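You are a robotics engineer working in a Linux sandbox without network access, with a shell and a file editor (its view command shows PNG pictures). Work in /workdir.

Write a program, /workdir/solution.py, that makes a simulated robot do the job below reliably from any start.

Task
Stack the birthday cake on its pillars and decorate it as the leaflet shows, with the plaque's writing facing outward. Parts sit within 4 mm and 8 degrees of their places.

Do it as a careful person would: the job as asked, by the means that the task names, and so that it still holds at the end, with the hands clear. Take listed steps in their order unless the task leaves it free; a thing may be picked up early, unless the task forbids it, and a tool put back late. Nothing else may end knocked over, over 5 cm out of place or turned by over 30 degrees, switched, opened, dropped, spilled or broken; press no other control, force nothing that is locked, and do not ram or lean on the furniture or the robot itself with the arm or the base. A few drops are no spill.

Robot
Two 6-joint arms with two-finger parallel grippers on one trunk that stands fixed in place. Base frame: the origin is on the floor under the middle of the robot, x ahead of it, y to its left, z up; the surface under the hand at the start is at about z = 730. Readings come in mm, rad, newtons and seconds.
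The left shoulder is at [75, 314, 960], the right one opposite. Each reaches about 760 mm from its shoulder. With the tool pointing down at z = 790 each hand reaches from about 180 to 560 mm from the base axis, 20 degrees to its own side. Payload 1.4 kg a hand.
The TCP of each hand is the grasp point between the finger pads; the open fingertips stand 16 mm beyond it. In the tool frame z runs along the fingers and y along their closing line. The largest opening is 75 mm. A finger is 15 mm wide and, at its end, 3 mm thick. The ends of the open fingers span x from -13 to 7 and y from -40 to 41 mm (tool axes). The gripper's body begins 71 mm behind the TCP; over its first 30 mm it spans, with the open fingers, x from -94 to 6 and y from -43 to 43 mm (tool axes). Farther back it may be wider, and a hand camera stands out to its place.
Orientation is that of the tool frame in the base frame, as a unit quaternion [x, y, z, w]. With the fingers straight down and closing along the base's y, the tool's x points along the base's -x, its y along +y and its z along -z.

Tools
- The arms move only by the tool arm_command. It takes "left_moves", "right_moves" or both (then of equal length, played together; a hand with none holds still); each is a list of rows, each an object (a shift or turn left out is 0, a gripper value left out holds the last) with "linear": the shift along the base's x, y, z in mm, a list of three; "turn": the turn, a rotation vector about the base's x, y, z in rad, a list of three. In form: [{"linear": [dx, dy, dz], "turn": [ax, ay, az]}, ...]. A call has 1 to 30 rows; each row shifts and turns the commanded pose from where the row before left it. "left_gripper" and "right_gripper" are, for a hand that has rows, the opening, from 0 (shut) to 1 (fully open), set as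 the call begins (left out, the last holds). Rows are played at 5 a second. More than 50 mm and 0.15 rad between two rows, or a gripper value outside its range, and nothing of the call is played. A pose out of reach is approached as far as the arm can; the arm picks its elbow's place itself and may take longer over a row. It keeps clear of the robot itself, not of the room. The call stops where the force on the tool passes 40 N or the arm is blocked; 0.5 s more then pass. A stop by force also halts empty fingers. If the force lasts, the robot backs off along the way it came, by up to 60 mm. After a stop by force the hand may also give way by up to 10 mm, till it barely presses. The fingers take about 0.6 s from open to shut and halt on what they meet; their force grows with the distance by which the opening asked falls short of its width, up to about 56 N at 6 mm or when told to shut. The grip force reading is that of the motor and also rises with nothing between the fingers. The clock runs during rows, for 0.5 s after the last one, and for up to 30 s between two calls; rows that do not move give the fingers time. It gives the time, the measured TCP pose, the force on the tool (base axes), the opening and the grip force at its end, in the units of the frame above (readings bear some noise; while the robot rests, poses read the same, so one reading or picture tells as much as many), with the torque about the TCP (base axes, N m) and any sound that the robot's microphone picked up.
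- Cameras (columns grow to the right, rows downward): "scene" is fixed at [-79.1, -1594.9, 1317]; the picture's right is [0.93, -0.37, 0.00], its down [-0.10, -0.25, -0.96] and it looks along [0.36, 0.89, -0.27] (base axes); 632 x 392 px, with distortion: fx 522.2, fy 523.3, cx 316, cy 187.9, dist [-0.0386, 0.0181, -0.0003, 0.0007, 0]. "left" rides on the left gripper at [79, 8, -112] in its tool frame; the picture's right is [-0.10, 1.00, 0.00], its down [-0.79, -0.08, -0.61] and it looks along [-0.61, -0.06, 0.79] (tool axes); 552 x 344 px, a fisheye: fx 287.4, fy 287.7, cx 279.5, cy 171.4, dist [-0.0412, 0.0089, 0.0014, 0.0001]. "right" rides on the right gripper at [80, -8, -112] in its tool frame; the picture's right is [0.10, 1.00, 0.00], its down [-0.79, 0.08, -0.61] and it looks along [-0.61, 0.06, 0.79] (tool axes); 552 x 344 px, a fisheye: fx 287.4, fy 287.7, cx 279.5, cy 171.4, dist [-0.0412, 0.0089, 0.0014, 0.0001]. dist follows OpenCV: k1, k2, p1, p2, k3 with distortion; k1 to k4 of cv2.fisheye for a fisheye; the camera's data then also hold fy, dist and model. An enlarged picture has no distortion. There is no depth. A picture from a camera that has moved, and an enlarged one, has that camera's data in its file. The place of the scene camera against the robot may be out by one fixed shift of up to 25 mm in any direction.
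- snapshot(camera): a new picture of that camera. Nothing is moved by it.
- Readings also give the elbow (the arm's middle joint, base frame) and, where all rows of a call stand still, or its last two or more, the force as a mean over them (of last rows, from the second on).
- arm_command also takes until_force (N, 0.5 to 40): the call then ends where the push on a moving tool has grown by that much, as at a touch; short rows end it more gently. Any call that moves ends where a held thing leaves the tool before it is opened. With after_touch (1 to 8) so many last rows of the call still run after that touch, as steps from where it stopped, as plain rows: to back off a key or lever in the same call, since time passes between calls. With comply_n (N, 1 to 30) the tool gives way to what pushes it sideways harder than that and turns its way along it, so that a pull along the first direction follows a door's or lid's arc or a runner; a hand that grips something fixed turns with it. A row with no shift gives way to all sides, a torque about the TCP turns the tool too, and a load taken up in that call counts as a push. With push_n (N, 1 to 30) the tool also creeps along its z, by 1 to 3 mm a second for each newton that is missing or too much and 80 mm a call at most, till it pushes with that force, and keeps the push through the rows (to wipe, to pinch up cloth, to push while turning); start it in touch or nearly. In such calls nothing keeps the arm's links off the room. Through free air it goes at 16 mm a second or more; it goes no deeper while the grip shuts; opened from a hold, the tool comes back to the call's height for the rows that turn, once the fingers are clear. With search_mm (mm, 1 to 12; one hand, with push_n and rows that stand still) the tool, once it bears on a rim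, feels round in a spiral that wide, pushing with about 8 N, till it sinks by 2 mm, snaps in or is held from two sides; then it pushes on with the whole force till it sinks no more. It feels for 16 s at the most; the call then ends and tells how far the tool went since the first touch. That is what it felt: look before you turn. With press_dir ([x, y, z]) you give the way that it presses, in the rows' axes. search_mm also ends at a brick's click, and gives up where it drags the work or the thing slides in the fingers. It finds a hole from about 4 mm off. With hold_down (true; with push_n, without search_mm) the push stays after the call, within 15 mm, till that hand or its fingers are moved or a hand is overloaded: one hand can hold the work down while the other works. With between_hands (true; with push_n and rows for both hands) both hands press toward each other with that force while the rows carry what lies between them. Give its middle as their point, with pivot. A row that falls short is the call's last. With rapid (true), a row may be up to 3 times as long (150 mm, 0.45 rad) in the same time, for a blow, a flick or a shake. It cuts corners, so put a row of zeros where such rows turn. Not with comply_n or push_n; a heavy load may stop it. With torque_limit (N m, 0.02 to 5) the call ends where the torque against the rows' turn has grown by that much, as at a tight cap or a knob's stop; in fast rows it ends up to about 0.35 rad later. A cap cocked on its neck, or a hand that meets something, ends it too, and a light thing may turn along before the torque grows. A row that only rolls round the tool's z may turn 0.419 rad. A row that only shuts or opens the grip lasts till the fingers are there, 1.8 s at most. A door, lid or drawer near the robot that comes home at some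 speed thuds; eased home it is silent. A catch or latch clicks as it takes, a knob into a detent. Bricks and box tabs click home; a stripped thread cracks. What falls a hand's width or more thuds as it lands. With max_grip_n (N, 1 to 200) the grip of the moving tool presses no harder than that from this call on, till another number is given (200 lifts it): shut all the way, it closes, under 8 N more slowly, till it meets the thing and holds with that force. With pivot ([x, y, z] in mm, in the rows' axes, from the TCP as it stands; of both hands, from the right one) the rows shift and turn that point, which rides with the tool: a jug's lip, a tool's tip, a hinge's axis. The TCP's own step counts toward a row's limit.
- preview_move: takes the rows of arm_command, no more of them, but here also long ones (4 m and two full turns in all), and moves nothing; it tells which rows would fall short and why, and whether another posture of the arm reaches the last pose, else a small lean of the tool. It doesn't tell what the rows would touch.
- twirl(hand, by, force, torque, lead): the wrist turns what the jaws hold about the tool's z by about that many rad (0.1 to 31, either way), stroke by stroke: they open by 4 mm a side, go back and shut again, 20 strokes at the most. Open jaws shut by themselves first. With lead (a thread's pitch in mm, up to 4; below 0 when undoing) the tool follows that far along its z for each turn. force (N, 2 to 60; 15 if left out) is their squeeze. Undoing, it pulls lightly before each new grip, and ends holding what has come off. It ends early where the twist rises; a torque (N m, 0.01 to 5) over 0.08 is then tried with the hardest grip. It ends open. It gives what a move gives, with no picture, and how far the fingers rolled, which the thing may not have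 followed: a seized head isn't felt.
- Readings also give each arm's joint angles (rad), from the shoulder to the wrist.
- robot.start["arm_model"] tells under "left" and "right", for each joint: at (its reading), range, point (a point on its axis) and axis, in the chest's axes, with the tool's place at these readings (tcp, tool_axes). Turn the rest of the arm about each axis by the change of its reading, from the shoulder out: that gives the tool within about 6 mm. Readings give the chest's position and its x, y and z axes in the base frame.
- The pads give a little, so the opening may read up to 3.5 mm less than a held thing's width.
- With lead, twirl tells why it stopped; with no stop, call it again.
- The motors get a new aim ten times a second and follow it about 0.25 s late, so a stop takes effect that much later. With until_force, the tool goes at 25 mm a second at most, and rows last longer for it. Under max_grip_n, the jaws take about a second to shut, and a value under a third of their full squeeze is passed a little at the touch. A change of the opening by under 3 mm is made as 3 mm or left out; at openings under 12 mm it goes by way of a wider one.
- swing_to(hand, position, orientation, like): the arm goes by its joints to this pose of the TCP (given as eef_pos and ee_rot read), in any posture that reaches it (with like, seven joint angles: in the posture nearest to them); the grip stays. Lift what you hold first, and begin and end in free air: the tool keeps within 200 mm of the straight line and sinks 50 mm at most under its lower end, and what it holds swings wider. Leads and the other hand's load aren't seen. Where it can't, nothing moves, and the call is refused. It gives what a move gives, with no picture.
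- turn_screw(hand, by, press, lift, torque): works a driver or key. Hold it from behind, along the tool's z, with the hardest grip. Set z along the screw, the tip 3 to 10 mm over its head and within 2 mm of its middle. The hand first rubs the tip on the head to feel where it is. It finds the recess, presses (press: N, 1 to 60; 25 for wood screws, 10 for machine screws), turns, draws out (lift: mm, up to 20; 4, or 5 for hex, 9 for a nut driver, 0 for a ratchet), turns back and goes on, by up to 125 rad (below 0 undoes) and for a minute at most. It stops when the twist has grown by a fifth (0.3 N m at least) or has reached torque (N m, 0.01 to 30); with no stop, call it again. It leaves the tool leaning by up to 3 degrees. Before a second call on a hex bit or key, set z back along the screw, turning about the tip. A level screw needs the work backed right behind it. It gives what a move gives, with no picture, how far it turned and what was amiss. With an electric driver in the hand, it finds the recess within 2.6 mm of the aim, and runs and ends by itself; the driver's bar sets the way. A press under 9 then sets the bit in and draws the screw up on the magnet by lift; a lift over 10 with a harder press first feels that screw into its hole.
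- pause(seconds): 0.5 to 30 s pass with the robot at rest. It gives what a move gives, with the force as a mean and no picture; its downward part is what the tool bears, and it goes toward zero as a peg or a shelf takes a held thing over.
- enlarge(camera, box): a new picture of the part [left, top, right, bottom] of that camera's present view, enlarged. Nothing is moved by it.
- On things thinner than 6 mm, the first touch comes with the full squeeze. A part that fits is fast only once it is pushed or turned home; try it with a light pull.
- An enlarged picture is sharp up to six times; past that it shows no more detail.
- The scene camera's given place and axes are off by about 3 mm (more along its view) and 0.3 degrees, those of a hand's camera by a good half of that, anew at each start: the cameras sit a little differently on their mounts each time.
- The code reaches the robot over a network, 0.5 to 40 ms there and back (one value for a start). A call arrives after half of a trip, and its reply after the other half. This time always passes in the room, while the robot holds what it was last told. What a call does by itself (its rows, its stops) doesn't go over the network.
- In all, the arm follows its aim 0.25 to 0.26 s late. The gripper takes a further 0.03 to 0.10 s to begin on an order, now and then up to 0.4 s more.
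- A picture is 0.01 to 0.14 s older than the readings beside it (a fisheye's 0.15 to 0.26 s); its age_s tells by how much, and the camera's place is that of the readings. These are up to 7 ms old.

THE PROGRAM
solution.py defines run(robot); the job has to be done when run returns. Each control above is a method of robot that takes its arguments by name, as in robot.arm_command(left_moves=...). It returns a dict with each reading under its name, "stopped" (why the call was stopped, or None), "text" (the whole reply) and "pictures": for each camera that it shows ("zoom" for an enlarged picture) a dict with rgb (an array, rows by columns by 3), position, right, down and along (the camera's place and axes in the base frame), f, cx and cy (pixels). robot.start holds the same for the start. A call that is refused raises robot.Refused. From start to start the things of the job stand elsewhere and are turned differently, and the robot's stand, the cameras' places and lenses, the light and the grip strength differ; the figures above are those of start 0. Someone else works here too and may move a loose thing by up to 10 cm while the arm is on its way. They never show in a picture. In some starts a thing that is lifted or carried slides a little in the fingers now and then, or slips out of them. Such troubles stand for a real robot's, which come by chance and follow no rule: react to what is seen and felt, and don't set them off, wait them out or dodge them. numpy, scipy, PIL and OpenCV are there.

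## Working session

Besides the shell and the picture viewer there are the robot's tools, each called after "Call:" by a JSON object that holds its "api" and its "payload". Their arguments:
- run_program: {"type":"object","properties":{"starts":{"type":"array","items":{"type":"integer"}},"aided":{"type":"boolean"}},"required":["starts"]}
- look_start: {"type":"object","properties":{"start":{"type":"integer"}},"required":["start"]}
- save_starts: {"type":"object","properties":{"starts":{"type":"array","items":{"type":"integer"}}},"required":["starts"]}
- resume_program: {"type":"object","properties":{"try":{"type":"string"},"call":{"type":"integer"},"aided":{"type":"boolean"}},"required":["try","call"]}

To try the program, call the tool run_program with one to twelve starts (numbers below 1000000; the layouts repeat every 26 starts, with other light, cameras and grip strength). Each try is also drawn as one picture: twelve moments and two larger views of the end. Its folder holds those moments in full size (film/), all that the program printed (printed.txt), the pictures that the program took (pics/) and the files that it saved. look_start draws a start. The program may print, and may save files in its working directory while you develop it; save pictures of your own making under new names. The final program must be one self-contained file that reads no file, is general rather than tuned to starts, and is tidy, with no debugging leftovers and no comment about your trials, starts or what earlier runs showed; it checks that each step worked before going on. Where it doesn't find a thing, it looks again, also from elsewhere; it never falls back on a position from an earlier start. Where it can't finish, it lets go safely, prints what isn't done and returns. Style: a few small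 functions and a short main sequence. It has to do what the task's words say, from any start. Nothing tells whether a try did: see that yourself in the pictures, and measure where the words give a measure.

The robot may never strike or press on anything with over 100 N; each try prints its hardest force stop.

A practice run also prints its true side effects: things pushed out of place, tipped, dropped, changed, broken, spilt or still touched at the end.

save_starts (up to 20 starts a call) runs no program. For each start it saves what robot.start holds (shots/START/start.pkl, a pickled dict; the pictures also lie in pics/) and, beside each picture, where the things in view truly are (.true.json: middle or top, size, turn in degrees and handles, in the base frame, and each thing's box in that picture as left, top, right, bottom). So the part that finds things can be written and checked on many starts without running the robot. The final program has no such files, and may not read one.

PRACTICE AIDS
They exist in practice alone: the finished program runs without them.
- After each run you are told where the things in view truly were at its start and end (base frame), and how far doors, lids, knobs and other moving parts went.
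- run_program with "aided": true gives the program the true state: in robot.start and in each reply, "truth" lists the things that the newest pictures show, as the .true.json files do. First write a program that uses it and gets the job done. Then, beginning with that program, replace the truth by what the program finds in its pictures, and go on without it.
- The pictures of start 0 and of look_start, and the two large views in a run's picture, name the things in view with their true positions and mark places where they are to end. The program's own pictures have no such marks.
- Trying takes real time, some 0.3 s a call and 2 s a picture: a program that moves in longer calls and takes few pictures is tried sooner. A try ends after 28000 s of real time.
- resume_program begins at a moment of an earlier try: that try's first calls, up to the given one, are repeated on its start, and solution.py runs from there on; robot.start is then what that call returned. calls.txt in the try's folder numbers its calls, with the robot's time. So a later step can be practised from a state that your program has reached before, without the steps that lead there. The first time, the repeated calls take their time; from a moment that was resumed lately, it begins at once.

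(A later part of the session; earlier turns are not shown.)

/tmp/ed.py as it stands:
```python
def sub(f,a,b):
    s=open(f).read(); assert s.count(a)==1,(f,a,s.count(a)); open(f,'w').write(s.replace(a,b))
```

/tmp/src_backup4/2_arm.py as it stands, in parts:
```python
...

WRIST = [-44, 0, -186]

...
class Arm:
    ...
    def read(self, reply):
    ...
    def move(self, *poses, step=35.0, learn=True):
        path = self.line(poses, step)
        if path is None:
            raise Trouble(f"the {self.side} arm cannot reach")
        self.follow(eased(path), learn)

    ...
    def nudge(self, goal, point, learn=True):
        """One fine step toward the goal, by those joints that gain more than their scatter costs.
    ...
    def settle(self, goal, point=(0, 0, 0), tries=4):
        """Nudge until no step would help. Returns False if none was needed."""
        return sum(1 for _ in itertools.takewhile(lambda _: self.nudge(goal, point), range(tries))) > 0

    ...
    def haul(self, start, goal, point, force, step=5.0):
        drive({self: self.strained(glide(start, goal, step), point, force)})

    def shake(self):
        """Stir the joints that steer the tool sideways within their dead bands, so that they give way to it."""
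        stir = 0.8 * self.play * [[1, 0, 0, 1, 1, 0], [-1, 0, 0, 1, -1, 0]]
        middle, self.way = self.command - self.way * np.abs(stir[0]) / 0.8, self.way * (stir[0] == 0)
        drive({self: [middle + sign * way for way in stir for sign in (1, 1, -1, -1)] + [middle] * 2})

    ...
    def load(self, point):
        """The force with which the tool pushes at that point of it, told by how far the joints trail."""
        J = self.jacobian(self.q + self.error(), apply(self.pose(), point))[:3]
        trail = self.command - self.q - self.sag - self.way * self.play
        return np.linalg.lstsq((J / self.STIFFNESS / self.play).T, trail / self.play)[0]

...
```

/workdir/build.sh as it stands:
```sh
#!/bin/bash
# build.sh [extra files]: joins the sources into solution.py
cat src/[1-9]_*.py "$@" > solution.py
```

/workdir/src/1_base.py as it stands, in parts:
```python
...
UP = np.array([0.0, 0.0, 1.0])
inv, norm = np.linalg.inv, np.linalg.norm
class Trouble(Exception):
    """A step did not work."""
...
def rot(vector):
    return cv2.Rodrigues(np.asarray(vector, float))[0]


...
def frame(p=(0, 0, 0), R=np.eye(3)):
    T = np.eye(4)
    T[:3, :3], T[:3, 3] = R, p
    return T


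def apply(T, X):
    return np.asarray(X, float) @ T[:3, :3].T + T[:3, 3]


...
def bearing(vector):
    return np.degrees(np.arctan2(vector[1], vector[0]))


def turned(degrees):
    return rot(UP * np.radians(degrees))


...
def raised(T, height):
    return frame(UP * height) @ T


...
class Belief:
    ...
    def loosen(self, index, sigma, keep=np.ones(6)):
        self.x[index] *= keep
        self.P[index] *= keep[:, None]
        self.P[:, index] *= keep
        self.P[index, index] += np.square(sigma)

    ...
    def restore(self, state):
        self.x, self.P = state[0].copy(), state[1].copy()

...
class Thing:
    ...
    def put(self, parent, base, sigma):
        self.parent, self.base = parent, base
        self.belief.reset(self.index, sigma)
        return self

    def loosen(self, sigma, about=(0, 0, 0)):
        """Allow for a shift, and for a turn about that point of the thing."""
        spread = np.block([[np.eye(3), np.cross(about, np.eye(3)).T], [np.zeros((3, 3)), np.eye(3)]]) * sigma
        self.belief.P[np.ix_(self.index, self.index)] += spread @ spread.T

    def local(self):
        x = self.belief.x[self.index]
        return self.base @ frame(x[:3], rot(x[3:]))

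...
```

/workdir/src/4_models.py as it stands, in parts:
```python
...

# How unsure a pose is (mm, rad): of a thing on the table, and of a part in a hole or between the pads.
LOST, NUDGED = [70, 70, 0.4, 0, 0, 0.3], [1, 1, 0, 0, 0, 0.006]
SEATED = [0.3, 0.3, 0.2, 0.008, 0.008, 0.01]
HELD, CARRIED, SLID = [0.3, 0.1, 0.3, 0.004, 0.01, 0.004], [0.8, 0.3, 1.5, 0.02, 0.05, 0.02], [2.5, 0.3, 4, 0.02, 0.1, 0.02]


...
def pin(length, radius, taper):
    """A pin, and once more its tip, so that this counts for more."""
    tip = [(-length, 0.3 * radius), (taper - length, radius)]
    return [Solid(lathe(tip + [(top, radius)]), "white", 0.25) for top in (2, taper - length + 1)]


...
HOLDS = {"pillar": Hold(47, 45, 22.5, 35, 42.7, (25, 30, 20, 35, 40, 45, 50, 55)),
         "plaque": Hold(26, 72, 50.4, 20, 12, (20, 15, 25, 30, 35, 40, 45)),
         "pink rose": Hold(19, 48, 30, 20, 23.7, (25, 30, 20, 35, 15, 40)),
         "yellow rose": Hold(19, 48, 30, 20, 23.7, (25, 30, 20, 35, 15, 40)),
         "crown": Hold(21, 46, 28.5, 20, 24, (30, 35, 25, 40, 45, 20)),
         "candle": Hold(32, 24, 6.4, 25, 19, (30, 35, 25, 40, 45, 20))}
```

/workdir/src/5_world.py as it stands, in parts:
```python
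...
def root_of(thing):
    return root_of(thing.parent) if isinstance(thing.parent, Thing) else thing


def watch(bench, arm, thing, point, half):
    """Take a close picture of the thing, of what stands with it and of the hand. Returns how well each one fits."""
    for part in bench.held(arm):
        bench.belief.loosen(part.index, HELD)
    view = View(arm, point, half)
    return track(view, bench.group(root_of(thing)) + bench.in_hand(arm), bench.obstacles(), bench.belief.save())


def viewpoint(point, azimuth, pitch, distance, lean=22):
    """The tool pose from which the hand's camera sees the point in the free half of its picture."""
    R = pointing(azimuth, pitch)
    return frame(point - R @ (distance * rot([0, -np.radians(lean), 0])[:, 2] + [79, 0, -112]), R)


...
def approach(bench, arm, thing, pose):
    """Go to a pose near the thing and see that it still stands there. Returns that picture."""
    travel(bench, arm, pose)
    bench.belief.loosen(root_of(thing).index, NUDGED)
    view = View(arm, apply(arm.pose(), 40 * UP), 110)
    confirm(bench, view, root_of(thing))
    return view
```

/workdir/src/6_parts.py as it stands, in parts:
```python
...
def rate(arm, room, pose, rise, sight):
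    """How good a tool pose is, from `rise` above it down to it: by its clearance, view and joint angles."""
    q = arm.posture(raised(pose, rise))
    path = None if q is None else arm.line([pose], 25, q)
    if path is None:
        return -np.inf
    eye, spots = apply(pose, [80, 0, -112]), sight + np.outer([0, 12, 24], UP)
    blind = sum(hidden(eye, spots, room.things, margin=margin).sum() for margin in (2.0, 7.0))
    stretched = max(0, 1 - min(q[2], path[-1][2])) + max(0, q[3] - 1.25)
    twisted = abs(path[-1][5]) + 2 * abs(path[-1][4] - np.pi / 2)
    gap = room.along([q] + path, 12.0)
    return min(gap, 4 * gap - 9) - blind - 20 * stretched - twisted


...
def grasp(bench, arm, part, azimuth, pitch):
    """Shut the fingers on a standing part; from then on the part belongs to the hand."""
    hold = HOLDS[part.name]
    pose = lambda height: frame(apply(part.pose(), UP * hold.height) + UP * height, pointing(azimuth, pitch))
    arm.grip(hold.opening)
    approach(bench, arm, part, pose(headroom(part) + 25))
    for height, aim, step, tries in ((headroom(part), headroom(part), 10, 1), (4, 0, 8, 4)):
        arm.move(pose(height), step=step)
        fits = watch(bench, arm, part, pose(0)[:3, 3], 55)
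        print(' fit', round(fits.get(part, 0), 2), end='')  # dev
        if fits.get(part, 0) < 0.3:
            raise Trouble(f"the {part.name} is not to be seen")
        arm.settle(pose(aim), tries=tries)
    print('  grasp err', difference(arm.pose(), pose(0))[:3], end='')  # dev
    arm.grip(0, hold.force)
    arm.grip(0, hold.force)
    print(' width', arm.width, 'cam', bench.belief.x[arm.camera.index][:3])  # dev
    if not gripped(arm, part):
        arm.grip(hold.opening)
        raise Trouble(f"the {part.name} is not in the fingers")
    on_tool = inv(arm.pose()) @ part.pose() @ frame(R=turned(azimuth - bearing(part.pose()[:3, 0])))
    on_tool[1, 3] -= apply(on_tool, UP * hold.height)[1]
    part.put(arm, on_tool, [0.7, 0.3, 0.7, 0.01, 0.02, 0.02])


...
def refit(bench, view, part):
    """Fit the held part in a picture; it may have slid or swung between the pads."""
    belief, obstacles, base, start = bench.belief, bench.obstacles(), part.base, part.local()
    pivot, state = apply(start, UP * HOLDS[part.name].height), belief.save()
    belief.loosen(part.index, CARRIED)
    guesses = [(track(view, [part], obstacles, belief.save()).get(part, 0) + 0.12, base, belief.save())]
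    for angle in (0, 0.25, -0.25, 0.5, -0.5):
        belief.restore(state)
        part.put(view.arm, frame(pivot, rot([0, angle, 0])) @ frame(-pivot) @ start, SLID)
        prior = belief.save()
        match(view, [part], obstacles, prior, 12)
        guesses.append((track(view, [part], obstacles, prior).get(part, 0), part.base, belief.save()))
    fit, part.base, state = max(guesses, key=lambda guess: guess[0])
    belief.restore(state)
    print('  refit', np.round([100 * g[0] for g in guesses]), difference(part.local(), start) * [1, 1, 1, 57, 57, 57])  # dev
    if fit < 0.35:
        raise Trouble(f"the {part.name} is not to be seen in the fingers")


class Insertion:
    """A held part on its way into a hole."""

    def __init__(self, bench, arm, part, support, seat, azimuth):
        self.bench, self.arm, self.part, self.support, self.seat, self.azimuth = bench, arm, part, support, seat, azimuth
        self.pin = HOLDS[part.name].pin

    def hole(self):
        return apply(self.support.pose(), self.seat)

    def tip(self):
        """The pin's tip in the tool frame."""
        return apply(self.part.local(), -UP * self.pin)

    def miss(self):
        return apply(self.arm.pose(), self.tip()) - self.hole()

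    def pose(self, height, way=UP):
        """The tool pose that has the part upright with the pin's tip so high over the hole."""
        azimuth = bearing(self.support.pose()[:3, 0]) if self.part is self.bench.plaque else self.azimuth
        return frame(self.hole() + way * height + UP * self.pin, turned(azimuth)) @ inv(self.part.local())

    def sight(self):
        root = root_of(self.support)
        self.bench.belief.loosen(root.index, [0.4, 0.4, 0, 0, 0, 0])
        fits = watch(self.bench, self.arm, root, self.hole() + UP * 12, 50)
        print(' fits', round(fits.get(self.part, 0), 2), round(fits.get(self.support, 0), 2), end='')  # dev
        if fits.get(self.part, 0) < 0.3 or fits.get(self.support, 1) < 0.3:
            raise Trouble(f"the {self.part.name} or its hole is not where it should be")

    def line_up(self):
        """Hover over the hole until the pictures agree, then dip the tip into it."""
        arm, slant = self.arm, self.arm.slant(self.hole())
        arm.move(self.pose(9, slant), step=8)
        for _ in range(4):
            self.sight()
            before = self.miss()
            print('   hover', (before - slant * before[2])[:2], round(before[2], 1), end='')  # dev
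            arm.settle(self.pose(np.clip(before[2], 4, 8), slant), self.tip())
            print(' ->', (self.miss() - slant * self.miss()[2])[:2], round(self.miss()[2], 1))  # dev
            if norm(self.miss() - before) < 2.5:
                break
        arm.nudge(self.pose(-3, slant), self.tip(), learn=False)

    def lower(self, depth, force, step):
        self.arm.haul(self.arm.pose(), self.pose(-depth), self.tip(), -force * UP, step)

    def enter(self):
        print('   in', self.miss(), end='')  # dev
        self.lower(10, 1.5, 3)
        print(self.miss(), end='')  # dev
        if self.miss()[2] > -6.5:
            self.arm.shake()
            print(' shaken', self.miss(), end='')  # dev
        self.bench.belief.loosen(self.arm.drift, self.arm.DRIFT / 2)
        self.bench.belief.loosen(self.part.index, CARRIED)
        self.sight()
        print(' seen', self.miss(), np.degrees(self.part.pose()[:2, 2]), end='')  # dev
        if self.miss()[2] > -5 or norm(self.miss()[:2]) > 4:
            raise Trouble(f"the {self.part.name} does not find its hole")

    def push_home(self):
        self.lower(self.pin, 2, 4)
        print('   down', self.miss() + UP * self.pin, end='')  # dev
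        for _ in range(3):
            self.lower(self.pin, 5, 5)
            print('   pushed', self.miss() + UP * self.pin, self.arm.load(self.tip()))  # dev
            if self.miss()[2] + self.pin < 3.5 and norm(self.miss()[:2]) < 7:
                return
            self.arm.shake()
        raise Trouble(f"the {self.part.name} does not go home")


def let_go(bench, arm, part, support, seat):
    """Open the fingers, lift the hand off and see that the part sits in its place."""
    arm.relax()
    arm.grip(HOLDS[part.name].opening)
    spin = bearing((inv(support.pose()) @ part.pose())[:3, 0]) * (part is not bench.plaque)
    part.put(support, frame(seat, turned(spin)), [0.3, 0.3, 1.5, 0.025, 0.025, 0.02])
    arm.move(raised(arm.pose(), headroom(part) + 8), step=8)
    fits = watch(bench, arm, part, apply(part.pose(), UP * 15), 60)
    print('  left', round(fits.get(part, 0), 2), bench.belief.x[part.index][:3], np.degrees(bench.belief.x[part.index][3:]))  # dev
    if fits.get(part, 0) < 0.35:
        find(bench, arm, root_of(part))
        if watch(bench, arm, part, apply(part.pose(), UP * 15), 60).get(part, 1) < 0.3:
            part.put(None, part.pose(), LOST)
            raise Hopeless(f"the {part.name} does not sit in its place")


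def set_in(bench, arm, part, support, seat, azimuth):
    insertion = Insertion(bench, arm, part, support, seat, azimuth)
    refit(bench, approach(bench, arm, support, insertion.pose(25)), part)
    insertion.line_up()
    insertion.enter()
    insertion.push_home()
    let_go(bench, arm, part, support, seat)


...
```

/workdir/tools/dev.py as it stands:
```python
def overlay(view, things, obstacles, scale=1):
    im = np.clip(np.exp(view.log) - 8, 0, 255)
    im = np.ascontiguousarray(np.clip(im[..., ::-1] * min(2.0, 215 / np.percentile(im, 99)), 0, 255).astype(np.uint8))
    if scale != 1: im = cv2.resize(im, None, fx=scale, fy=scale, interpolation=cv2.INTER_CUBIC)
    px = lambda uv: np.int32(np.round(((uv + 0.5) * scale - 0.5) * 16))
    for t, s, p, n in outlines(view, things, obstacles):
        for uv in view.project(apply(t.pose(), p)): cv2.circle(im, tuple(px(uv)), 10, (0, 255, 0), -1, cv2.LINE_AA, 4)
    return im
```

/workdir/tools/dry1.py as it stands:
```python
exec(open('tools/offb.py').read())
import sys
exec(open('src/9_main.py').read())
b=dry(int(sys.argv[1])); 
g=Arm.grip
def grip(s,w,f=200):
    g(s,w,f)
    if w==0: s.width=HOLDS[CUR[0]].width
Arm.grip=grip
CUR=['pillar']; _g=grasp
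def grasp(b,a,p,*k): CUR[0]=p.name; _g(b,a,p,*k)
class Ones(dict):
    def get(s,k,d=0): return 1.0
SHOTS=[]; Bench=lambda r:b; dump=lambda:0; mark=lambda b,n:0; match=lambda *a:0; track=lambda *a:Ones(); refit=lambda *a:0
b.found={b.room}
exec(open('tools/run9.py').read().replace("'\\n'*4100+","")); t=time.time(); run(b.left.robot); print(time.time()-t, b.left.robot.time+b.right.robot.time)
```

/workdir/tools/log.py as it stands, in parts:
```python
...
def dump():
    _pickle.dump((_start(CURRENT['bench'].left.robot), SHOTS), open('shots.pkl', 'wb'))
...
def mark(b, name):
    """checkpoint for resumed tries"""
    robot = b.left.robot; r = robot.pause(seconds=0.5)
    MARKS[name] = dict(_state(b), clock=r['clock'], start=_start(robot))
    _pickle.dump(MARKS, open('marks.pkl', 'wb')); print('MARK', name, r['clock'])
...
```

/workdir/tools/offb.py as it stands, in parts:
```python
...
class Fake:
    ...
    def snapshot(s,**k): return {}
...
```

```bash
cd /workdir && cp -r src /tmp/src_backup5 && cat > /tmp/e1.py <<'EOF'
exec(open('/tmp/ed.py').read())
sub('src/4_models.py','''# How unsure a pose is (mm, rad): of a thing on the table, and of a part in a hole or between the pads.
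LOST, NUDGED = [70, 70, 0.4, 0, 0, 0.3], [1, 1, 0, 0, 0, 0.006]
SEATED = [0.3, 0.3, 0.2, 0.008, 0.008, 0.01]
HELD, CARRIED, SLID = [0.3, 0.1, 0.3, 0.004, 0.01, 0.004], [0.8, 0.3, 1.5, 0.02, 0.05, 0.02], [2.5, 0.3, 4, 0.02, 0.1, 0.02]
''','''# How unsure a pose is (mm, rad): of a thing on the table, of a part in a hole, and of one between the pads.
LOST, NUDGED = [70, 70, 0.4, 0, 0, 0.3], [1, 1, 0, 0, 0, 0.006]
SEATED = [0.3, 0.3, 0.2, 0.008, 0.008, 0.01]
GRASPED, HELD = [0.6, 0.25, 0.5, 0.01, 0.03, 0.02], [0.12, 0.1, 0.12, 0.004, 0.008, 0.004]
BUMPED, SLID = [0.3, 0.2, 0.4, 0.02, 0.04, 0.01], [2.5, 0.3, 4, 0.02, 0.1, 0.02]
''')
sub('src/5_world.py','''def watch(bench, arm, thing, point, half):''','''def slacken(part, sigma):
    """Allow for a held part to have shifted between the pads, and to have swung about them."""
    part.loosen(sigma, UP * HOLDS[part.name].height)


def watch(bench, arm, thing, point, half):''')
sub('src/5_world.py','bench.belief.loosen(part.index, HELD)','slacken(part, HELD)')
sub('src/5_world.py','bench.belief.loosen(root_of(thing).index, NUDGED)','root_of(thing).loosen(NUDGED)')
sub('src/6_parts.py','part.put(arm, on_tool, [0.7, 0.3, 0.7, 0.01, 0.02, 0.02])','slacken(part.put(arm, on_tool, [0] * 6), GRASPED)')
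sub('src/6_parts.py','''    belief.loosen(part.index, CARRIED)
    guesses''','''    slacken(part, BUMPED)
    guesses''')
sub('src/6_parts.py','part.put(view.arm, frame(pivot, rot([0, angle, 0])) @ frame(-pivot) @ start, SLID)','slacken(part.put(view.arm, frame(pivot, rot([0, angle, 0])) @ frame(-pivot) @ start, [0] * 6), SLID)')
s=open('src/6_parts.py').read()
a=s.index('class Insertion'); b=s.index('def let_go')
s=s[:a]+'''class Insertion:
    """A held part on its way into a hole."""

    def __init__(self, bench, arm, part, support, seat, azimuth):
        self.bench, self.arm, self.part, self.support, self.seat, self.azimuth = bench, arm, part, support, seat, azimuth
        self.pin, self.felt = HOLDS[part.name].pin, np.zeros(3)

    def hole(self):
        return apply(self.support.pose(), self.seat)

    def on_tool(self):
        """The part's pose in the tool frame: as it is seen, shifted by what has been felt."""
        return frame(self.felt) @ self.part.local()

    def tip(self):
        return apply(self.on_tool(), -UP * self.pin)

    def miss(self):
        return apply(self.arm.pose(), self.tip()) - self.hole()

    def pose(self, height, way=UP):
        """The tool pose that has the part upright with the pin's tip so high over the hole."""
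        azimuth = bearing(self.support.pose()[:3, 0]) if self.part is self.bench.plaque else self.azimuth
        return frame(self.hole() + way * height + UP * self.pin, turned(azimuth)) @ inv(self.on_tool())

    def sight(self):
        root_of(self.support).loosen([0.4, 0.4, 0, 0, 0, 0])
        fits = watch(self.bench, self.arm, self.support, self.hole() + UP * 12, 62)
        print(' fits', round(fits.get(self.part, 0), 2), round(fits.get(self.support, 0), 2), end='')  # dev
        if fits.get(self.part, 0) < 0.3 or fits.get(self.support, 1) < 0.3:
            raise Trouble(f"the {self.part.name} or its hole is not where it should be")

    def line_up(self):
        """Hover over the hole until the pictures agree, then dip the tip into it."""
        arm, slant = self.arm, self.arm.slant(self.hole())
        arm.move(self.pose(9, slant), step=8)
        for _ in range(4):
            self.sight()
            before = self.miss()
            print('   hover', (before - slant * before[2])[:2], round(before[2], 1), end='')  # dev
            arm.settle(self.pose(np.clip(before[2], 4, 8), slant), self.tip())
            print(' ->', (self.miss() - slant * self.miss()[2])[:2], round(self.miss()[2], 1))  # dev
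            if norm(self.miss() - before) < 2.5:
                break
        arm.nudge(self.pose(-3, slant), self.tip(), learn=False)

    def lower(self, depth, force, step):
        self.arm.haul(self.arm.pose(), self.pose(-depth), self.tip(), -force * UP, step)

    def enter(self):
        """Press lightly, and tell whether the pin has sunk in."""
        print('   in', self.miss(), end='')  # dev
        self.lower(10, 1.5, 3)
        print(self.miss(), end='')  # dev
        if self.miss()[2] > -6.5:
            self.arm.shake()
            print(' shaken', self.miss(), end='')  # dev
        self.bench.belief.loosen(self.arm.drift, self.arm.DRIFT / 2)
        slacken(self.part, BUMPED)
        self.sight()
        print(' seen', self.miss(), np.degrees(self.part.pose()[:2, 2]), end='')  # dev
        return self.miss()[2] < -5 and norm(self.miss()[:2]) < 6.5

    def push_home(self):
        self.lower(self.pin, 2, 4)
        print('   down', self.miss() + UP * self.pin, end='')  # dev
        for _ in range(3):
            self.lower(self.pin, 5, 5)
            print('   pushed', self.miss() + UP * self.pin, self.arm.load(self.tip()))  # dev
            if self.miss()[2] + self.pin < 3.5 + norm(self.felt) and norm(self.miss()[:2]) < 9:
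                return True
            self.arm.shake()
        return False

    def back_off(self):
        """Lift the pin. Where it has met the surface, that tells its distance better than a picture can."""
        height, sight = self.miss()[2], self.tip() - EYE
        if height > -8:
            self.felt = self.felt - sight * np.clip(0.8 * (height + 0.5), -3, 3) / (self.arm.pose()[2, :3] @ sight)
        print('\\n  MISSED', round(height, 1), self.felt)  # dev
        self.arm.move(raised(self.arm.pose(), 8 - min(height, 0)), step=4, learn=False)


'''+s[b:]
open('src/6_parts.py','w').write(s)
sub('src/6_parts.py','''    insertion.line_up()
    insertion.enter()
    insertion.push_home()
    let_go(bench, arm, part, support, seat)
''','''    for _ in range(4):
        insertion.line_up()
        if insertion.enter() and insertion.push_home():
            return let_go(bench, arm, part, support, seat)
        insertion.back_off()
    raise Trouble(f"the {part.name} does not go into its hole")
''')
sub('src/6_parts.py','apply(pose, [80, 0, -112])','apply(pose, EYE)')
sub('src/5_world.py','+ [79, 0, -112])','+ EYE)')
sub('src/2_arm.py','WRIST = [-44, 0, -186]','WRIST, EYE = np.array([[-44, 0, -186], [79, 0, -112]])')
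EOF
python3 /tmp/e1.py && cat > tools/run9.py <<'EOF'
def tr(bench):
    t=bench.left.robot.snapshot(camera='scene').get('truth',[]); print('  TRUE',[(x['name'][:5],x['centre'],x['yaw']+90) for x in t if 'tier' in x['name']])
import builtins as _b
_LOG=[]
def print(*a,**k):
    text=' '.join(map(str,a))+k.get('end','\n'); _LOG.append(text)
    if text.startswith(('Not done','CRASH','TROUBLE')): _b.print(text,end='')
    if text.startswith(('MARK','END')): open('log.txt','w').write(''.join(_LOG))
_leaflet=leaflet
def leaflet(bench):
    go='FROM' not in globals()
    for item in _leaflet(bench):
        if go:
            print('STEP',item[0]); yield item; mark(bench,item[0].replace(' ','_'))
            if item[0].replace(' ','_')==globals().get('UNTIL'): return
        go=go or item[0].replace(' ','_')==FROM
_run=run
def run(robot):
    global Bench
    import traceback
    if 'STATE' in globals():
        b=restore(robot); Bench=lambda r:b
    try: _run(robot)
    except Exception as e: print('CRASH',traceback.format_exc())
    finally: dump(); print('END')
EOF
sed -i "s/exec(open('tools\/run9.py').read().replace(\"'\\\\\\\\n'\*4100+\",\"\"))/exec(open('tools\/run9.py').read())/" tools/dry1.py; tail -2 tools/dry1.py; export OMP_NUM_THREADS=1; cd /workdir && timeout 500 python3 tools/dry1.py 3; tail -20 log.txt | cut -c1-200
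```

```text
b.found={b.room}
exec(open('tools/run9.py').read()); t=time.time(); run(b.left.robot); print(time.time()-t, b.left.robot.time+b.right.robot.time)
 fits 1.0 1.0   hover [-0.  0.] 9.0 -> [-0.  0.] 9.0
   in [-0.01  0.01 -2.29][ -0.03   0.03 -10.  ] fits 1.0 1.0 seen [ -0.03   0.03 -10.  ] [ 0. -0.]   down [-0.01  0.01  0.  ]   pushed [-0.01  0.01  0.  ] [ 0.01  0.01 -0.  ]
  left 1.0 [0. 0. 0.] [0. 0. 0.]
STEP candle 5
  choose candle [ 11.7  30.    8.2 -59.9]
 fit 1.0 fit 1.0  grasp err [0.01 0.   0.05] width 6.4 cam [0. 0. 0.]
 fits 1.0 1.0   hover [-0.  0.] 9.0 -> [-0.  0.] 9.0
   in [-0.01  0.01 -2.25][ -0.02   0.03 -10.  ] fits 1.0 1.0 seen [ -0.02   0.03 -10.  ] [ 0. -0.]   down [-0.01  0.01  0.  ]   pushed [-0.01  0.01  0.  ] [ 0.01  0.01 -0.  ]
  left 1.0 [0. 0. 0.] [0. 0. 0.]
STEP candle 6
  choose candle [ 12.   30.  -13.2 -54.5]
 fit 1.0 fit 1.0  grasp err [ 0.01 -0.    0.05] width 6.4 cam [0. 0. 0.]
 fits 1.0 1.0   hover [-0.  0.] 9.0 -> [-0.  0.] 9.0
   in [-0.01  0.01 -2.19][ -0.02   0.03 -10.  ] fits 1.0 1.0 seen [ -0.02   0.03 -10.  ] [ 0. -0.]   down [-0.01  0.01  0.  ]   pushed [-0.01  0.01  0.  ] [ 0.01  0.01 -0.  ]
  left 1.0 [0. 0. 0.] [0. 0. 0.]
STEP putting the stand back
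   shove (15, 0) [ 17.6  -57.36   0.  ] [-0.04  0.11 -0.  ] [ 533.13 -192.63] -4
   shove (15, 0) [ 17.62 -57.35  -0.  ] [-0.02  0.12 -0.  ] [ 550.74 -249.98] -4
   shove (15, 0) [ 13.23 -43.02  -0.  ] [-0.01  0.12 -0.  ] [ 563.97 -293.01] -4
END
```

```bash
cd /workdir && ./build.sh tools/dev.py tools/log.py tools/run9.py && rm -f log.txt
```

```text
(no output)
```

Call:
{"api": "run_program", "payload": {"starts": [78,79,80,81]}}

```text
start 78: the program ran to its end; ended at 1729 s after 867 calls; force stops 0; side effects: none; picture: runs/045_start78/film.png
truly, at the start (base frame, mm): large cake tier middle [571.0, -36.0, 775.0], turned -96.0 degrees; small cake tier middle [558.0, -297.0, 807.0], turned -95.0 degrees; pink sugar rose middle [401.0, 368.0, 760.0], turned -78.0 degrees; yellow sugar rose middle [412.0, 317.0, 760.0], turned -78.0 degrees; pink sugar rose middle [423.0, 266.0, 760.0], turned -78.0 degrees; yellow sugar rose middle [434.0, 215.0, 760.0], turned -78.0 degrees; yellow sugar rose middle [445.0, 165.0, 760.0], turned -78.0 degrees; pink sugar rose middle [450.0, 379.0, 760.0], turned -78.0 degrees; yellow sugar rose middle [461.0, 328.0, 760.0], turned -78.0 degrees; pink sugar rose middle [473.0, 277.0, 760.0], turned -78.0 degrees; gold crown middle [484.0, 226.0, 765.0], turned -78.0 degrees; blue candle middle [495.0, 176.0, 782.0], turned -78.0 degrees; blue candle middle [500.0, 390.0, 782.0], turned -78.0 degrees; blue candle middle [511.0, 339.0, 782.0], turned -78.0 degrees; blue candle middle [522.0, 288.0, 782.0], turned -78.0 degrees; blue candle middle [534.0, 237.0, 782.0], turned -78.0 degrees
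truly, at the end (base frame, mm): large cake tier middle [319.0, -65.0, 775.0], turned -96.0 degrees; small cake tier middle [318.0, -64.0, 904.0], turned -96.0 degrees; pink sugar rose middle [357.0, -151.0, 818.0], turned -149.0 degrees; yellow sugar rose middle [403.0, -106.0, 818.0], turned -144.0 degrees; pink sugar rose middle [374.0, 10.0, 818.0], turned -116.0 degrees; yellow sugar rose middle [410.0, -43.0, 818.0], turned -65.0 degrees; yellow sugar rose middle [312.0, 28.0, 818.0], turned -151.0 degrees; pink sugar rose middle [241.0, -117.0, 818.0], turned 130.0 degrees; yellow sugar rose middle [293.0, -155.0, 818.0], turned -144.0 degrees; pink sugar rose middle [254.0, 2.0, 818.0], turned -116.0 degrees; gold crown middle [318.0, -64.0, 944.0], turned -123.0 degrees; blue candle middle [360.0, -69.0, 961.0], turned -116.0 degrees; blue candle middle [335.0, -103.0, 961.0], turned -131.0 degrees; blue candle middle [294.0, -98.0, 961.0], turned -123.0 degrees; blue candle middle [343.0, -30.0, 961.0], turned -117.0 degrees; blue candle middle [276.0, -59.0, 961.0], turned -127.0 degrees
TROUBLE Moved('the large tier is not where it was')

start 79: the program ran to its end; ended at 1580 s after 765 calls; force stops 0; side effects: none; picture: runs/045_start79/film.png
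truly, at the start (base frame, mm): large cake tier middle [588.0, -30.0, 775.0], turned -93.0 degrees; small cake tier middle [442.0, -281.0, 807.0], turned -89.0 degrees; pink sugar rose middle [491.0, 395.0, 760.0], turned -102.0 degrees; yellow sugar rose middle [481.0, 344.0, 760.0], turned -102.0 degrees; pink sugar rose middle [470.0, 293.0, 760.0], turned -102.0 degrees; yellow sugar rose middle [459.0, 242.0, 760.0], turned -102.0 degrees; yellow sugar rose middle [449.0, 191.0, 760.0], turned -102.0 degrees; pink sugar rose middle [541.0, 385.0, 760.0], turned -102.0 degrees; yellow sugar rose middle [531.0, 334.0, 760.0], turned -102.0 degrees; pink sugar rose middle [520.0, 283.0, 760.0], turned -102.0 degrees; gold crown middle [509.0, 232.0, 765.0], turned -102.0 degrees; blue candle middle [499.0, 181.0, 782.0], turned -102.0 degrees; blue candle middle [591.0, 374.0, 782.0], turned -102.0 degrees; blue candle middle [580.0, 323.0, 782.0], turned -102.0 degrees; blue candle middle [570.0, 272.0, 782.0], turned -102.0 degrees; blue candle middle [559.0, 221.0, 782.0], turned -102.0 degrees
truly, at the end (base frame, mm): large cake tier middle [342.0, -63.0, 775.0], turned -92.0 degrees; small cake tier middle [532.0, -139.0, 807.0], turned -89.0 degrees; pink sugar rose middle [268.0, -121.0, 818.0], turned -100.0 degrees; yellow sugar rose middle [323.0, -155.0, 818.0], turned -164.0 degrees; pink sugar rose middle [391.0, 16.0, 818.0], turned -142.0 degrees; yellow sugar rose middle [431.0, -34.0, 818.0], turned 165.0 degrees; yellow sugar rose middle [429.0, -98.0, 818.0], turned -147.0 degrees; pink sugar rose middle [541.0, 385.0, 760.0], turned -102.0 degrees; yellow sugar rose middle [329.0, 30.0, 818.0], turned 167.0 degrees; pink sugar rose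 middle [273.0, -1.0, 818.0], turned -121.0 degrees; gold crown middle [509.0, 232.0, 765.0], turned -102.0 degrees; blue candle middle [499.0, 181.0, 782.0], turned -102.0 degrees; blue candle middle [591.0, 374.0, 782.0], turned -102.0 degrees; blue candle middle [580.0, 323.0, 782.0], turned -102.0 degrees; blue candle middle [570.0, 272.0, 782.0], turned -102.0 degrees; blue candle middle [559.0, 221.0, 782.0], turned -102.0 degrees
TROUBLE Moved('the large tier is not where it was')
TROUBLE Moved('the large tier is not where it was')
TROUBLE Moved('the large tier is not where it was')
TROUBLE Moved('the large tier is not where it was')
TROUBLE Moved('the large tier is not where it was')
TROUBLE Moved('the large tier is not where it was')
TROUBLE Moved('the large tier is not where it was')
Not done: pink rose 1: the large tier is not where it was
TROUBLE Moved('the large tier is not where it was')
TROUBLE Moved('the large tier is not where it was')
TROUBLE Moved('the stand is not where it was')
TROUBLE Moved('the stand is not where it was')
TROUBLE Moved('the stand is not where it was')
TROUBLE Moved('the stand is not where it was')
TROUBLE Moved('the stand is not where it was')
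TROUBLE Trouble('the right arm cannot reach')
TROUBLE Moved('the stand is not where it was')
Not done: the small tier: the stand is not where it was
Not done: the crown: an earlier step is missing
Not done: candle 1: an earlier step is missing
Not done: candle 2: an earlier step is missing
Not done: candle 3: an earlier step is missing
Not done: candle 4: an earlier step is missing
Not done: candle 5: an earlier step is missing
Not done: candle 6: an earlier step is missing
Not done: putting the stand back: an earlier step is missing

start 80: the program ran to its end; ended at 1660 s after 839 calls; force stops 0; side effects: none; picture: runs/045_start80/film.png
truly, at the start (base frame, mm): large cake tier middle [587.0, -20.0, 775.0], turned -89.0 degrees; small cake tier middle [552.0, -265.0, 807.0], turned -90.0 degrees; pink sugar rose middle [448.0, 371.0, 760.0], turned -88.0 degrees; yellow sugar rose middle [449.0, 319.0, 760.0], turned -88.0 degrees; pink sugar rose middle [451.0, 267.0, 760.0], turned -88.0 degrees; yellow sugar rose middle [453.0, 215.0, 760.0], turned -88.0 degrees; yellow sugar rose middle [454.0, 163.0, 760.0], turned -88.0 degrees; pink sugar rose middle [498.0, 373.0, 760.0], turned -88.0 degrees; yellow sugar rose middle [500.0, 321.0, 760.0], turned -88.0 degrees; pink sugar rose middle [502.0, 269.0, 760.0], turned -88.0 degrees; gold crown middle [504.0, 217.0, 765.0], turned -88.0 degrees; blue candle middle [505.0, 165.0, 782.0], turned -88.0 degrees; blue candle middle [549.0, 375.0, 782.0], turned -88.0 degrees; blue candle middle [551.0, 323.0, 782.0], turned -88.0 degrees; blue candle middle [553.0, 271.0, 782.0], turned -88.0 degrees; blue candle middle [555.0, 219.0, 782.0], turned -88.0 degrees
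truly, at the end (base frame, mm): large cake tier middle [319.0, -68.0, 775.0], turned -92.0 degrees; small cake tier middle [318.0, -67.0, 904.0], turned -92.0 degrees; yellow sugar rose middle [405.0, -103.0, 818.0], turned -110.0 degrees; pink sugar rose middle [362.0, -151.0, 818.0], turned -140.0 degrees; yellow sugar rose middle [408.0, -39.0, 818.0], turned -74.0 degrees; yellow sugar rose middle [299.0, -159.0, 818.0], turned -117.0 degrees; pink sugar rose middle [250.0, -5.0, 818.0], turned -126.0 degrees; yellow sugar rose middle [306.0, 26.0, 818.0], turned 176.0 degrees; pink sugar rose middle [245.0, -126.0, 818.0], turned 150.0 degrees; gold crown middle [319.0, -67.0, 944.0], turned -101.0 degrees; blue candle middle [338.0, -104.0, 961.0], turned -97.0 degrees; blue candle middle [341.0, -32.0, 961.0], turned -148.0 degrees; blue candle middle [360.0, -69.0, 961.0], turned -143.0 degrees; blue candle middle [296.0, -103.0, 961.0], turned -129.0 degrees; blue candle middle [277.0, -65.0, 961.0], turned -135.0 degrees; blue candle middle [298.0, -29.0, 961.0], turned -123.0 degrees

start 81: the program ran to its end; ended at 1675 s after 836 calls; force stops 0; side effects: none; picture: runs/045_start81/film.png
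truly, at the start (base frame, mm): large cake tier middle [610.0, -39.0, 775.0], turned -87.0 degrees; small cake tier middle [564.0, -293.0, 807.0], turned -94.0 degrees; pink sugar rose middle [510.0, 382.0, 760.0], turned -91.0 degrees; yellow sugar rose middle [509.0, 330.0, 760.0], turned -91.0 degrees; pink sugar rose middle [507.0, 278.0, 760.0], turned -91.0 degrees; yellow sugar rose middle [506.0, 226.0, 760.0], turned -91.0 degrees; yellow sugar rose middle [505.0, 174.0, 760.0], turned -91.0 degrees; pink sugar rose middle [561.0, 380.0, 760.0], turned -91.0 degrees; yellow sugar rose middle [559.0, 328.0, 760.0], turned -91.0 degrees; pink sugar rose middle [558.0, 276.0, 760.0], turned -91.0 degrees; gold crown middle [557.0, 224.0, 765.0], turned -91.0 degrees; blue candle middle [556.0, 172.0, 782.0], turned -91.0 degrees; blue candle middle [612.0, 379.0, 782.0], turned -91.0 degrees; blue candle middle [610.0, 327.0, 782.0], turned -91.0 degrees; blue candle middle [609.0, 275.0, 782.0], turned -91.0 degrees; blue candle middle [608.0, 223.0, 782.0], turned -91.0 degrees
truly, at the end (base frame, mm): large cake tier middle [311.0, -62.0, 775.0], turned -95.0 degrees; small cake tier middle [310.0, -62.0, 904.0], turned -95.0 degrees; pink sugar rose middle [365.0, 14.0, 818.0], turned -143.0 degrees; yellow sugar rose middle [396.0, -103.0, 818.0], turned -114.0 degrees; pink sugar rose middle [350.0, -148.0, 818.0], turned -143.0 degrees; yellow sugar rose middle [402.0, -39.0, 818.0], turned -79.0 degrees; yellow sugar rose middle [286.0, -153.0, 818.0], turned -136.0 degrees; pink sugar rose middle [245.0, 4.0, 818.0], turned -127.0 degrees; yellow sugar rose middle [303.0, 31.0, 818.0], turned 176.0 degrees; pink sugar rose middle [234.0, -116.0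, 818.0], turned 132.0 degrees; gold crown middle [310.0, -61.0, 944.0], turned -136.0 degrees; blue candle middle [328.0, -99.0, 961.0], turned -99.0 degrees; blue candle middle [268.0, -58.0, 961.0], turned -176.0 degrees; blue candle middle [286.0, -96.0, 961.0], turned -172.0 degrees; blue candle middle [352.0, -65.0, 961.0], turned -140.0 degrees; blue candle middle [334.0, -27.0, 961.0], turned -134.0 degrees
TROUBLE Moved('the large tier is not where it was')
```

```bash
cd /workdir; for s in 78 79 80 81; do echo == $s; grep -c MISSED runs/045_start$s/log.txt; grep -B3 -A1 'MISSED' runs/045_start$s/log.txt | cut -c1-230; done; echo; grep -n -B4 -A2 TROUBLE runs/045_start78/log.txt runs/045_start81/log.txt | cut -c1-250
```

```text
== 78
1
[113][113][113][113][113][113][113]  refit [80. 69. 69. 34. 51. 59.] [-0.6  0.1 -0.3 -0.2 -0.6  0.9]
[114] fits 0.72 0.49   hover [0.  1.4] 9.2 -> [0.1 0.2] 9.5
   in [-0.4 -0.3 -1.4][-1.2  0.7 -7.2][115] fits 0.73 0.68 seen [-0.2  0.2 -1.8] [ 0.  -0.6]
  MISSED -1.8 [ 0.6 -0.  -1.3]
[116] fits 0.72 0.58   hover [1.  2.7] 3.8 -> [0.1 0.2] 4.2
== 79
2
[41] fits 0.68 0.89   hover [ 1.6 -0.7] 10.0 -> [-1.  -0.5] 8.1
[42] fits 0.68 0.92   hover [-0.  -1.2] 7.0 -> [-1.9 -0.9] 6.7
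   in [-1.  -1.6 -3. ][-2.4 -0.4 -7.1][43] fits 0.64 0.98 seen [-7.2 -4.7 -0.6] [3.  2.8]
  MISSED -0.6 [ 0.   0.  -0.1]
[44] fits 0.52 1.0   hover [-4.4 -0.4] 0.1 -> [-1.   0.3] 6.0
--
[136][136][136][136][136][136][136]  refit [84. 72. 72. 42. 47. 63.] [ 0.3 -0.  -0.1  0.   0.6 -0.2]
[137] fits 0.77 0.55   hover [-0.3 -0.5] 7.8 -> [ 0.1 -0.3] 8.3
   in [-0.7 -0.9 -2.9][-1.  -0.4 -7.3][138] fits 0.75 0.33 seen [-0.6 -0.4 -2.5] [0.5 0.2]
  MISSED -2.5 [ 0.9  0.  -1.8]
[139] fits 0.77 0.7   hover [-0.1  1.7] 5.2 -> [0.2 0.5] 5.6
== 80
0
== 81
0

runs/045_start78/log.txt-27-STEP drawing the cake nearer by pillar 2
runs/045_start78/log.txt-28-  choose pillar [10.8 30.  41.2 41.2]
runs/045_start78/log.txt-29-[26][27] fit 0.85[28] fit 0.9  grasp err [-0.3 -0.4  2. ] width 22.6 cam [-3.1  0.9  2. ]
runs/045_start78/log.txt-30-[29][30]  left 0.75 [-0.1 -0.5 -1.7] [ 0.5 -0.8 -0. ]
runs/045_start78/log.txt:31:TROUBLE Moved('the large tier is not where it was')
runs/045_start78/log.txt-32-[31][31]  choose pillar [11.8 25.  45.5 45.5]
runs/045_start78/log.txt-33-[32][33] fit 0.92[34] fit 0.89  grasp err [-0.4  0.2  0.2] width 22.3 cam [-3.1  0.9  2. ]
--
runs/045_start81/log.txt-11-STEP drawing the cake nearer by pillar 1
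runs/045_start81/log.txt-12-  choose pillar [10.1 40.  27.2 27.2]
runs/045_start81/log.txt-13-[12][13] fit 0.87[14] fit 0.93  grasp err [-0.7 -0.2  1.1] width 22.6 cam [-0.3  0.4 -3.3]
runs/045_start81/log.txt-14-[15][16]  left 0.9 [ 0.  -0.  -0.4] [0.1 0.1 0.1]
runs/045_start81/log.txt:15:TROUBLE Moved('the large tier is not where it was')
runs/045_start81/log.txt-16-[17][17]  choose pillar [ 8.3 25.  29.7 29.7]
runs/045_start81/log.txt-17-[18][19] fit 0.94[20] fit 0.9  grasp err [-0.3 -0.   0.3] width 22.2 cam [-0.3  0.4 -3.3]
```

```bash
cd /workdir && sed -n '/STEP drawing the cake nearer by pillar 3/,/MARK pink_rose_2/p' runs/045_start79/log.txt | cut -c1-220; echo ...; sed -n '/STEP the plaque/,$p' runs/045_start79/log.txt | cut -c1-220
```

```text
STEP drawing the cake nearer by pillar 3
  choose pillar [11.7 25.  38.7 38.7]
[48][49] fit 0.8[50] fit 0.89  grasp err [0.1 0.1 1.8] width 23.8 cam [-0.8 -0.5  1.5]
[51]   drag [-80.  10.   0.] [-67.9  11.6  -0. ] [-7.5  0.2 -0. ] [363. -29.   4.] [367.9 -29. ] 4
[52]   drag [-15.   0.   0.] [-12.2   0.9  -0. ] [-8.3 -0.4  0.4] [356. -28.   4.] [356.7 -28.4] 4
[53]  left 0.72 [ 0.2 -0.3  1.5] [ 1.2 -1.3  0.1]
MARK drawing_the_cake_nearer_by_pillar_3 376.4
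STEP pink rose 1
  choose pink rose [  8.7  25.    0.4 -49.2]
[54][55] fit 0.98[56] fit 0.89  grasp err [-0.1  0.2 -0.7] width 29.7 cam [ 2.4 -1.7 -0.8]
[57]TROUBLE Moved('the large tier is not where it was')
[58][58]  choose pink rose [  -inf   22.1 -120.2 -120.2]
  choose pillar [11.7 25.  41.8 41.8]
[59]TROUBLE Moved('the large tier is not where it was')
[60][60]  choose pink rose [  4.3  22.1 -49.2 -49.2]
[61]TROUBLE Moved('the large tier is not where it was')
[62][62]  choose pink rose [  -inf   22.3 -120.5 -120.5]
  choose pillar [11.7 25.  42.2 42.2]
[63]TROUBLE Moved('the large tier is not where it was')
[64][64]  choose pink rose [  4.1  22.3 -49.2 -49.2]
[65]TROUBLE Moved('the large tier is not where it was')
[66][66]  choose pink rose [  -inf   22.4 -120.5 -120.5]
  choose pillar [11.7 25.  41.7 41.7]
[67]TROUBLE Moved('the large tier is not where it was')
[68][68]  choose pink rose [  4.4  22.4 -49.3 -49.3]
[69]TROUBLE Moved('the large tier is not where it was')
Not done: pink rose 1: the large tier is not where it was
  choose pink rose [ 8.8 22.4 -0.9 -0.9]
[70][70][70][70][70][70][70]  refit [71. 93. 49. 97. 55. 65.] [ -3.3  -1.2  -0.7   2.2 -14.4  -0.6]
[71] fits 0.95 1.0   hover [-1.3  4.1] 6.9 -> [-0.4  0.5] 7.0
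[72] fits 0.94 1.0   hover [-0.5  0.8] 7.2 -> [-0.3  0.3] 7.3
   in [-1.6  0.8 -1.8][ -2.9  -0.5 -15.2][73] fits 0.94 0 seen [ -2.   -0.3 -15.4] [0.4 0.1]   down [-2.7 -0.4  0.8]   pushed [-2.3  0.   0.7] [ 0.3  0.1 -5.5]
[74]  left 0.98 [-0.1 -0.1 -0.8] [ 0.7 -0.7  0. ]
MARK pink_rose_1 581.5
STEP pink rose 2
  choose pink rose [  8.   25.   -1.2 -35.8]
[75][76] fit 1.0[77] fit 0.89  grasp err [ 0.2 -0.2 -0.1] width 29.7 cam [ 2.4 -1.7 -0.8]
[78]TROUBLE Moved('the large tier is not where it was')
[79][79]  choose pink rose [  8.8  23.8 -33.  -33. ]
[80][80][80][80][80][80][80]  refit [97. 77. 79. 55. 45. 56.] [ 0.1 -0.2  0.1  1.   0.5 -0.5]
[81] fits 0.8 0.95   hover [0.2 0.5] 9.2 -> [ 0.5 -0.3] 9.4
   in [-0.1  0.2 -1.3][ -1.5   0.6 -12.9][82] fits 0.94 0.94 seen [  0.4   2.  -13.2] [-1.7 -1.8]   down [-0.2  1.9 -2.8]   pushed [-1.6  0.6 -1.6] [ 0.  -0.  -4.6]
[83]  left 1.0 [-0.  -0.  -0.8] [ 0.2 -0.  -0. ]
MARK pink_rose_2 647.9
...
STEP the plaque
  choose plaque [10.6 15.  -2.6  3.8]
[131][132] fit 0.77[133] fit 0.72  grasp err [ 0.7 -0.2 -0.3] width 50.5 cam [-0.8 -0.5  1.4]
[134]TROUBLE Moved('the large tier is not where it was')
[135][135]  choose plaque [10.9 13.2  4.4  4.4]
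[136][136][136][136][136][136][136]  refit [84. 72. 72. 42. 47. 63.] [ 0.3 -0.  -0.1  0.   0.6 -0.2]
[137] fits 0.77 0.55   hover [-0.3 -0.5] 7.8 -> [ 0.1 -0.3] 8.3
   in [-0.7 -0.9 -2.9][-1.  -0.4 -7.3][138] fits 0.75 0.33 seen [-0.6 -0.4 -2.5] [0.5 0.2]
  MISSED -2.5 [ 0.9  0.  -1.8]
[139] fits 0.77 0.7   hover [-0.1  1.7] 5.2 -> [0.2 0.5] 5.6
   in [-0.2  0.7 -1.3][  1.   -0.6 -10.6][140] fits 0.82 0.67 seen [ -2.4  -0.6 -11.8] [5.  0.6]   down [-3.1  0.9  0.1]   pushed [-2.1 -1.2 -4.9] [-0.1 -0.4 -2.1]
[141]  left 0.68 [ 0.1 -0.1  0.4] [-0.3  1.3 -0.1]
MARK the_plaque 1164.4
STEP the small tier
  choose pillar [11.9 25.  39.9 39.9]
[142][143] fit 0.9[144] fit 0.88  grasp err [0.9 0.7 1.1] width 22.8 cam [-0.8 -0.5  1.4]
[145]   drag [-50. -30.   0.] [-52.4 -29.3  -0. ] [-6.  -4.  -0.6] [311. -64.  -4.] [315.8 -60.1] -1
[146]  left 0.39 [ 0.1 -0.2  1.6] [4.4 1.2 0. ]
[147][148][149]   shove (10, 24) [33.9 50.1  0. ] [ 2.1  3.1 -0.4] [ 451.2 -231.3] -1
[150]   shove (10, 24) [41.  48.7  0. ] [ 2.1  2.2 -0.8] [ 491.2 -180.7] -2
[151]   shove (10, 24) [29.5 45.4  0. ] [ 1.5  3.5 -1.3] [ 519.6 -134.7] 1
[152][153]   slot right 22 [ -3.   -1.8 -10.1] 0.93 -> [-0.6 -1.3  1.9]
[154]   slot right 10 [-0.1 -1.2 -2.6] 0.95 -> [ 1.3 -0.6  3. ]
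[155]   slot right 2 [ 0.2 -0.  -0.4] 0.96 -> [-0.6 -0.8 -0. ]
[156]TROUBLE Moved('the stand is not where it was')
[157][157][158]TROUBLE Moved('the stand is not where it was')
[159][159][160][161]   slot right 22 [-2.1 -0.4 -5.8] 0.88 -> [ 0.3 -0.9 -0.1]
[162]   slot right 10 [ 1.9 -1.4 -0.3] 0.89 -> [ 0.9 -0.8  1.8]
[163]   slot right 2 [ 1.6 -1.  -1. ] 0.96 -> [ 1.4 -0.7  0.9]
[164]TROUBLE Moved('the stand is not where it was')
[165][165][166]TROUBLE Moved('the stand is not where it was')
[167][167][168][169]   slot right 22 [-1.7 -0.8 -7.3] 0.9 -> [-1.  -0.4 -0.9]
[170]   slot right 10 [ 0.4 -1.2 -0.8] 0.94 -> [ 0.1 -0.7 -0. ]
[171]   slot right 2 [-0.4  0.   2. ] 0.96 -> [ 0.3 -1.4  1.4]
[172]TROUBLE Moved('the stand is not where it was')
[173][173][173][174][175][176]   shove (40, 0) [-47.8   0.6  -0. ] [-4.7  0.5 -0.3] [ 507.1 -136. ] 1
TROUBLE Trouble('the right arm cannot reach')
[177][178]   slot right 22 [-0.9 -1.9 -7.1] 0.93 -> [ 0.5 -1.2 -1.2]
[179]   slot right 10 [-2.1  0.2 -1.5] 0.94 -> [-0.2 -0.8 -1. ]
[180]   slot right 2 [-1.4  1.   0.1] 0.95 -> [ 0.6 -0.4 -0.2]
[181]TROUBLE Moved('the stand is not where it was')
Not done: the small tier: the stand is not where it was
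MARK the_small_tier 1572.2
STEP the crown
Not done: the crown: an earlier step is missing
MARK the_crown 1573.2
STEP candle 1
Not done: candle 1: an earlier step is missing
MARK candle_1 1574.2
STEP candle 2
Not done: candle 2: an earlier step is missing
MARK candle_2 1575.2
STEP candle 3
Not done: candle 3: an earlier step is missing
MARK candle_3 1576.3
STEP candle 4
Not done: candle 4: an earlier step is missing
MARK candle_4 1577.3
STEP candle 5
Not done: candle 5: an earlier step is missing
MARK candle_5 1578.3
STEP candle 6
Not done: candle 6: an earlier step is missing
MARK candle_6 1579.3
STEP putting the stand back
Not done: putting the stand back: an earlier step is missing
MARK putting_the_stand_back 1580.4
END
```

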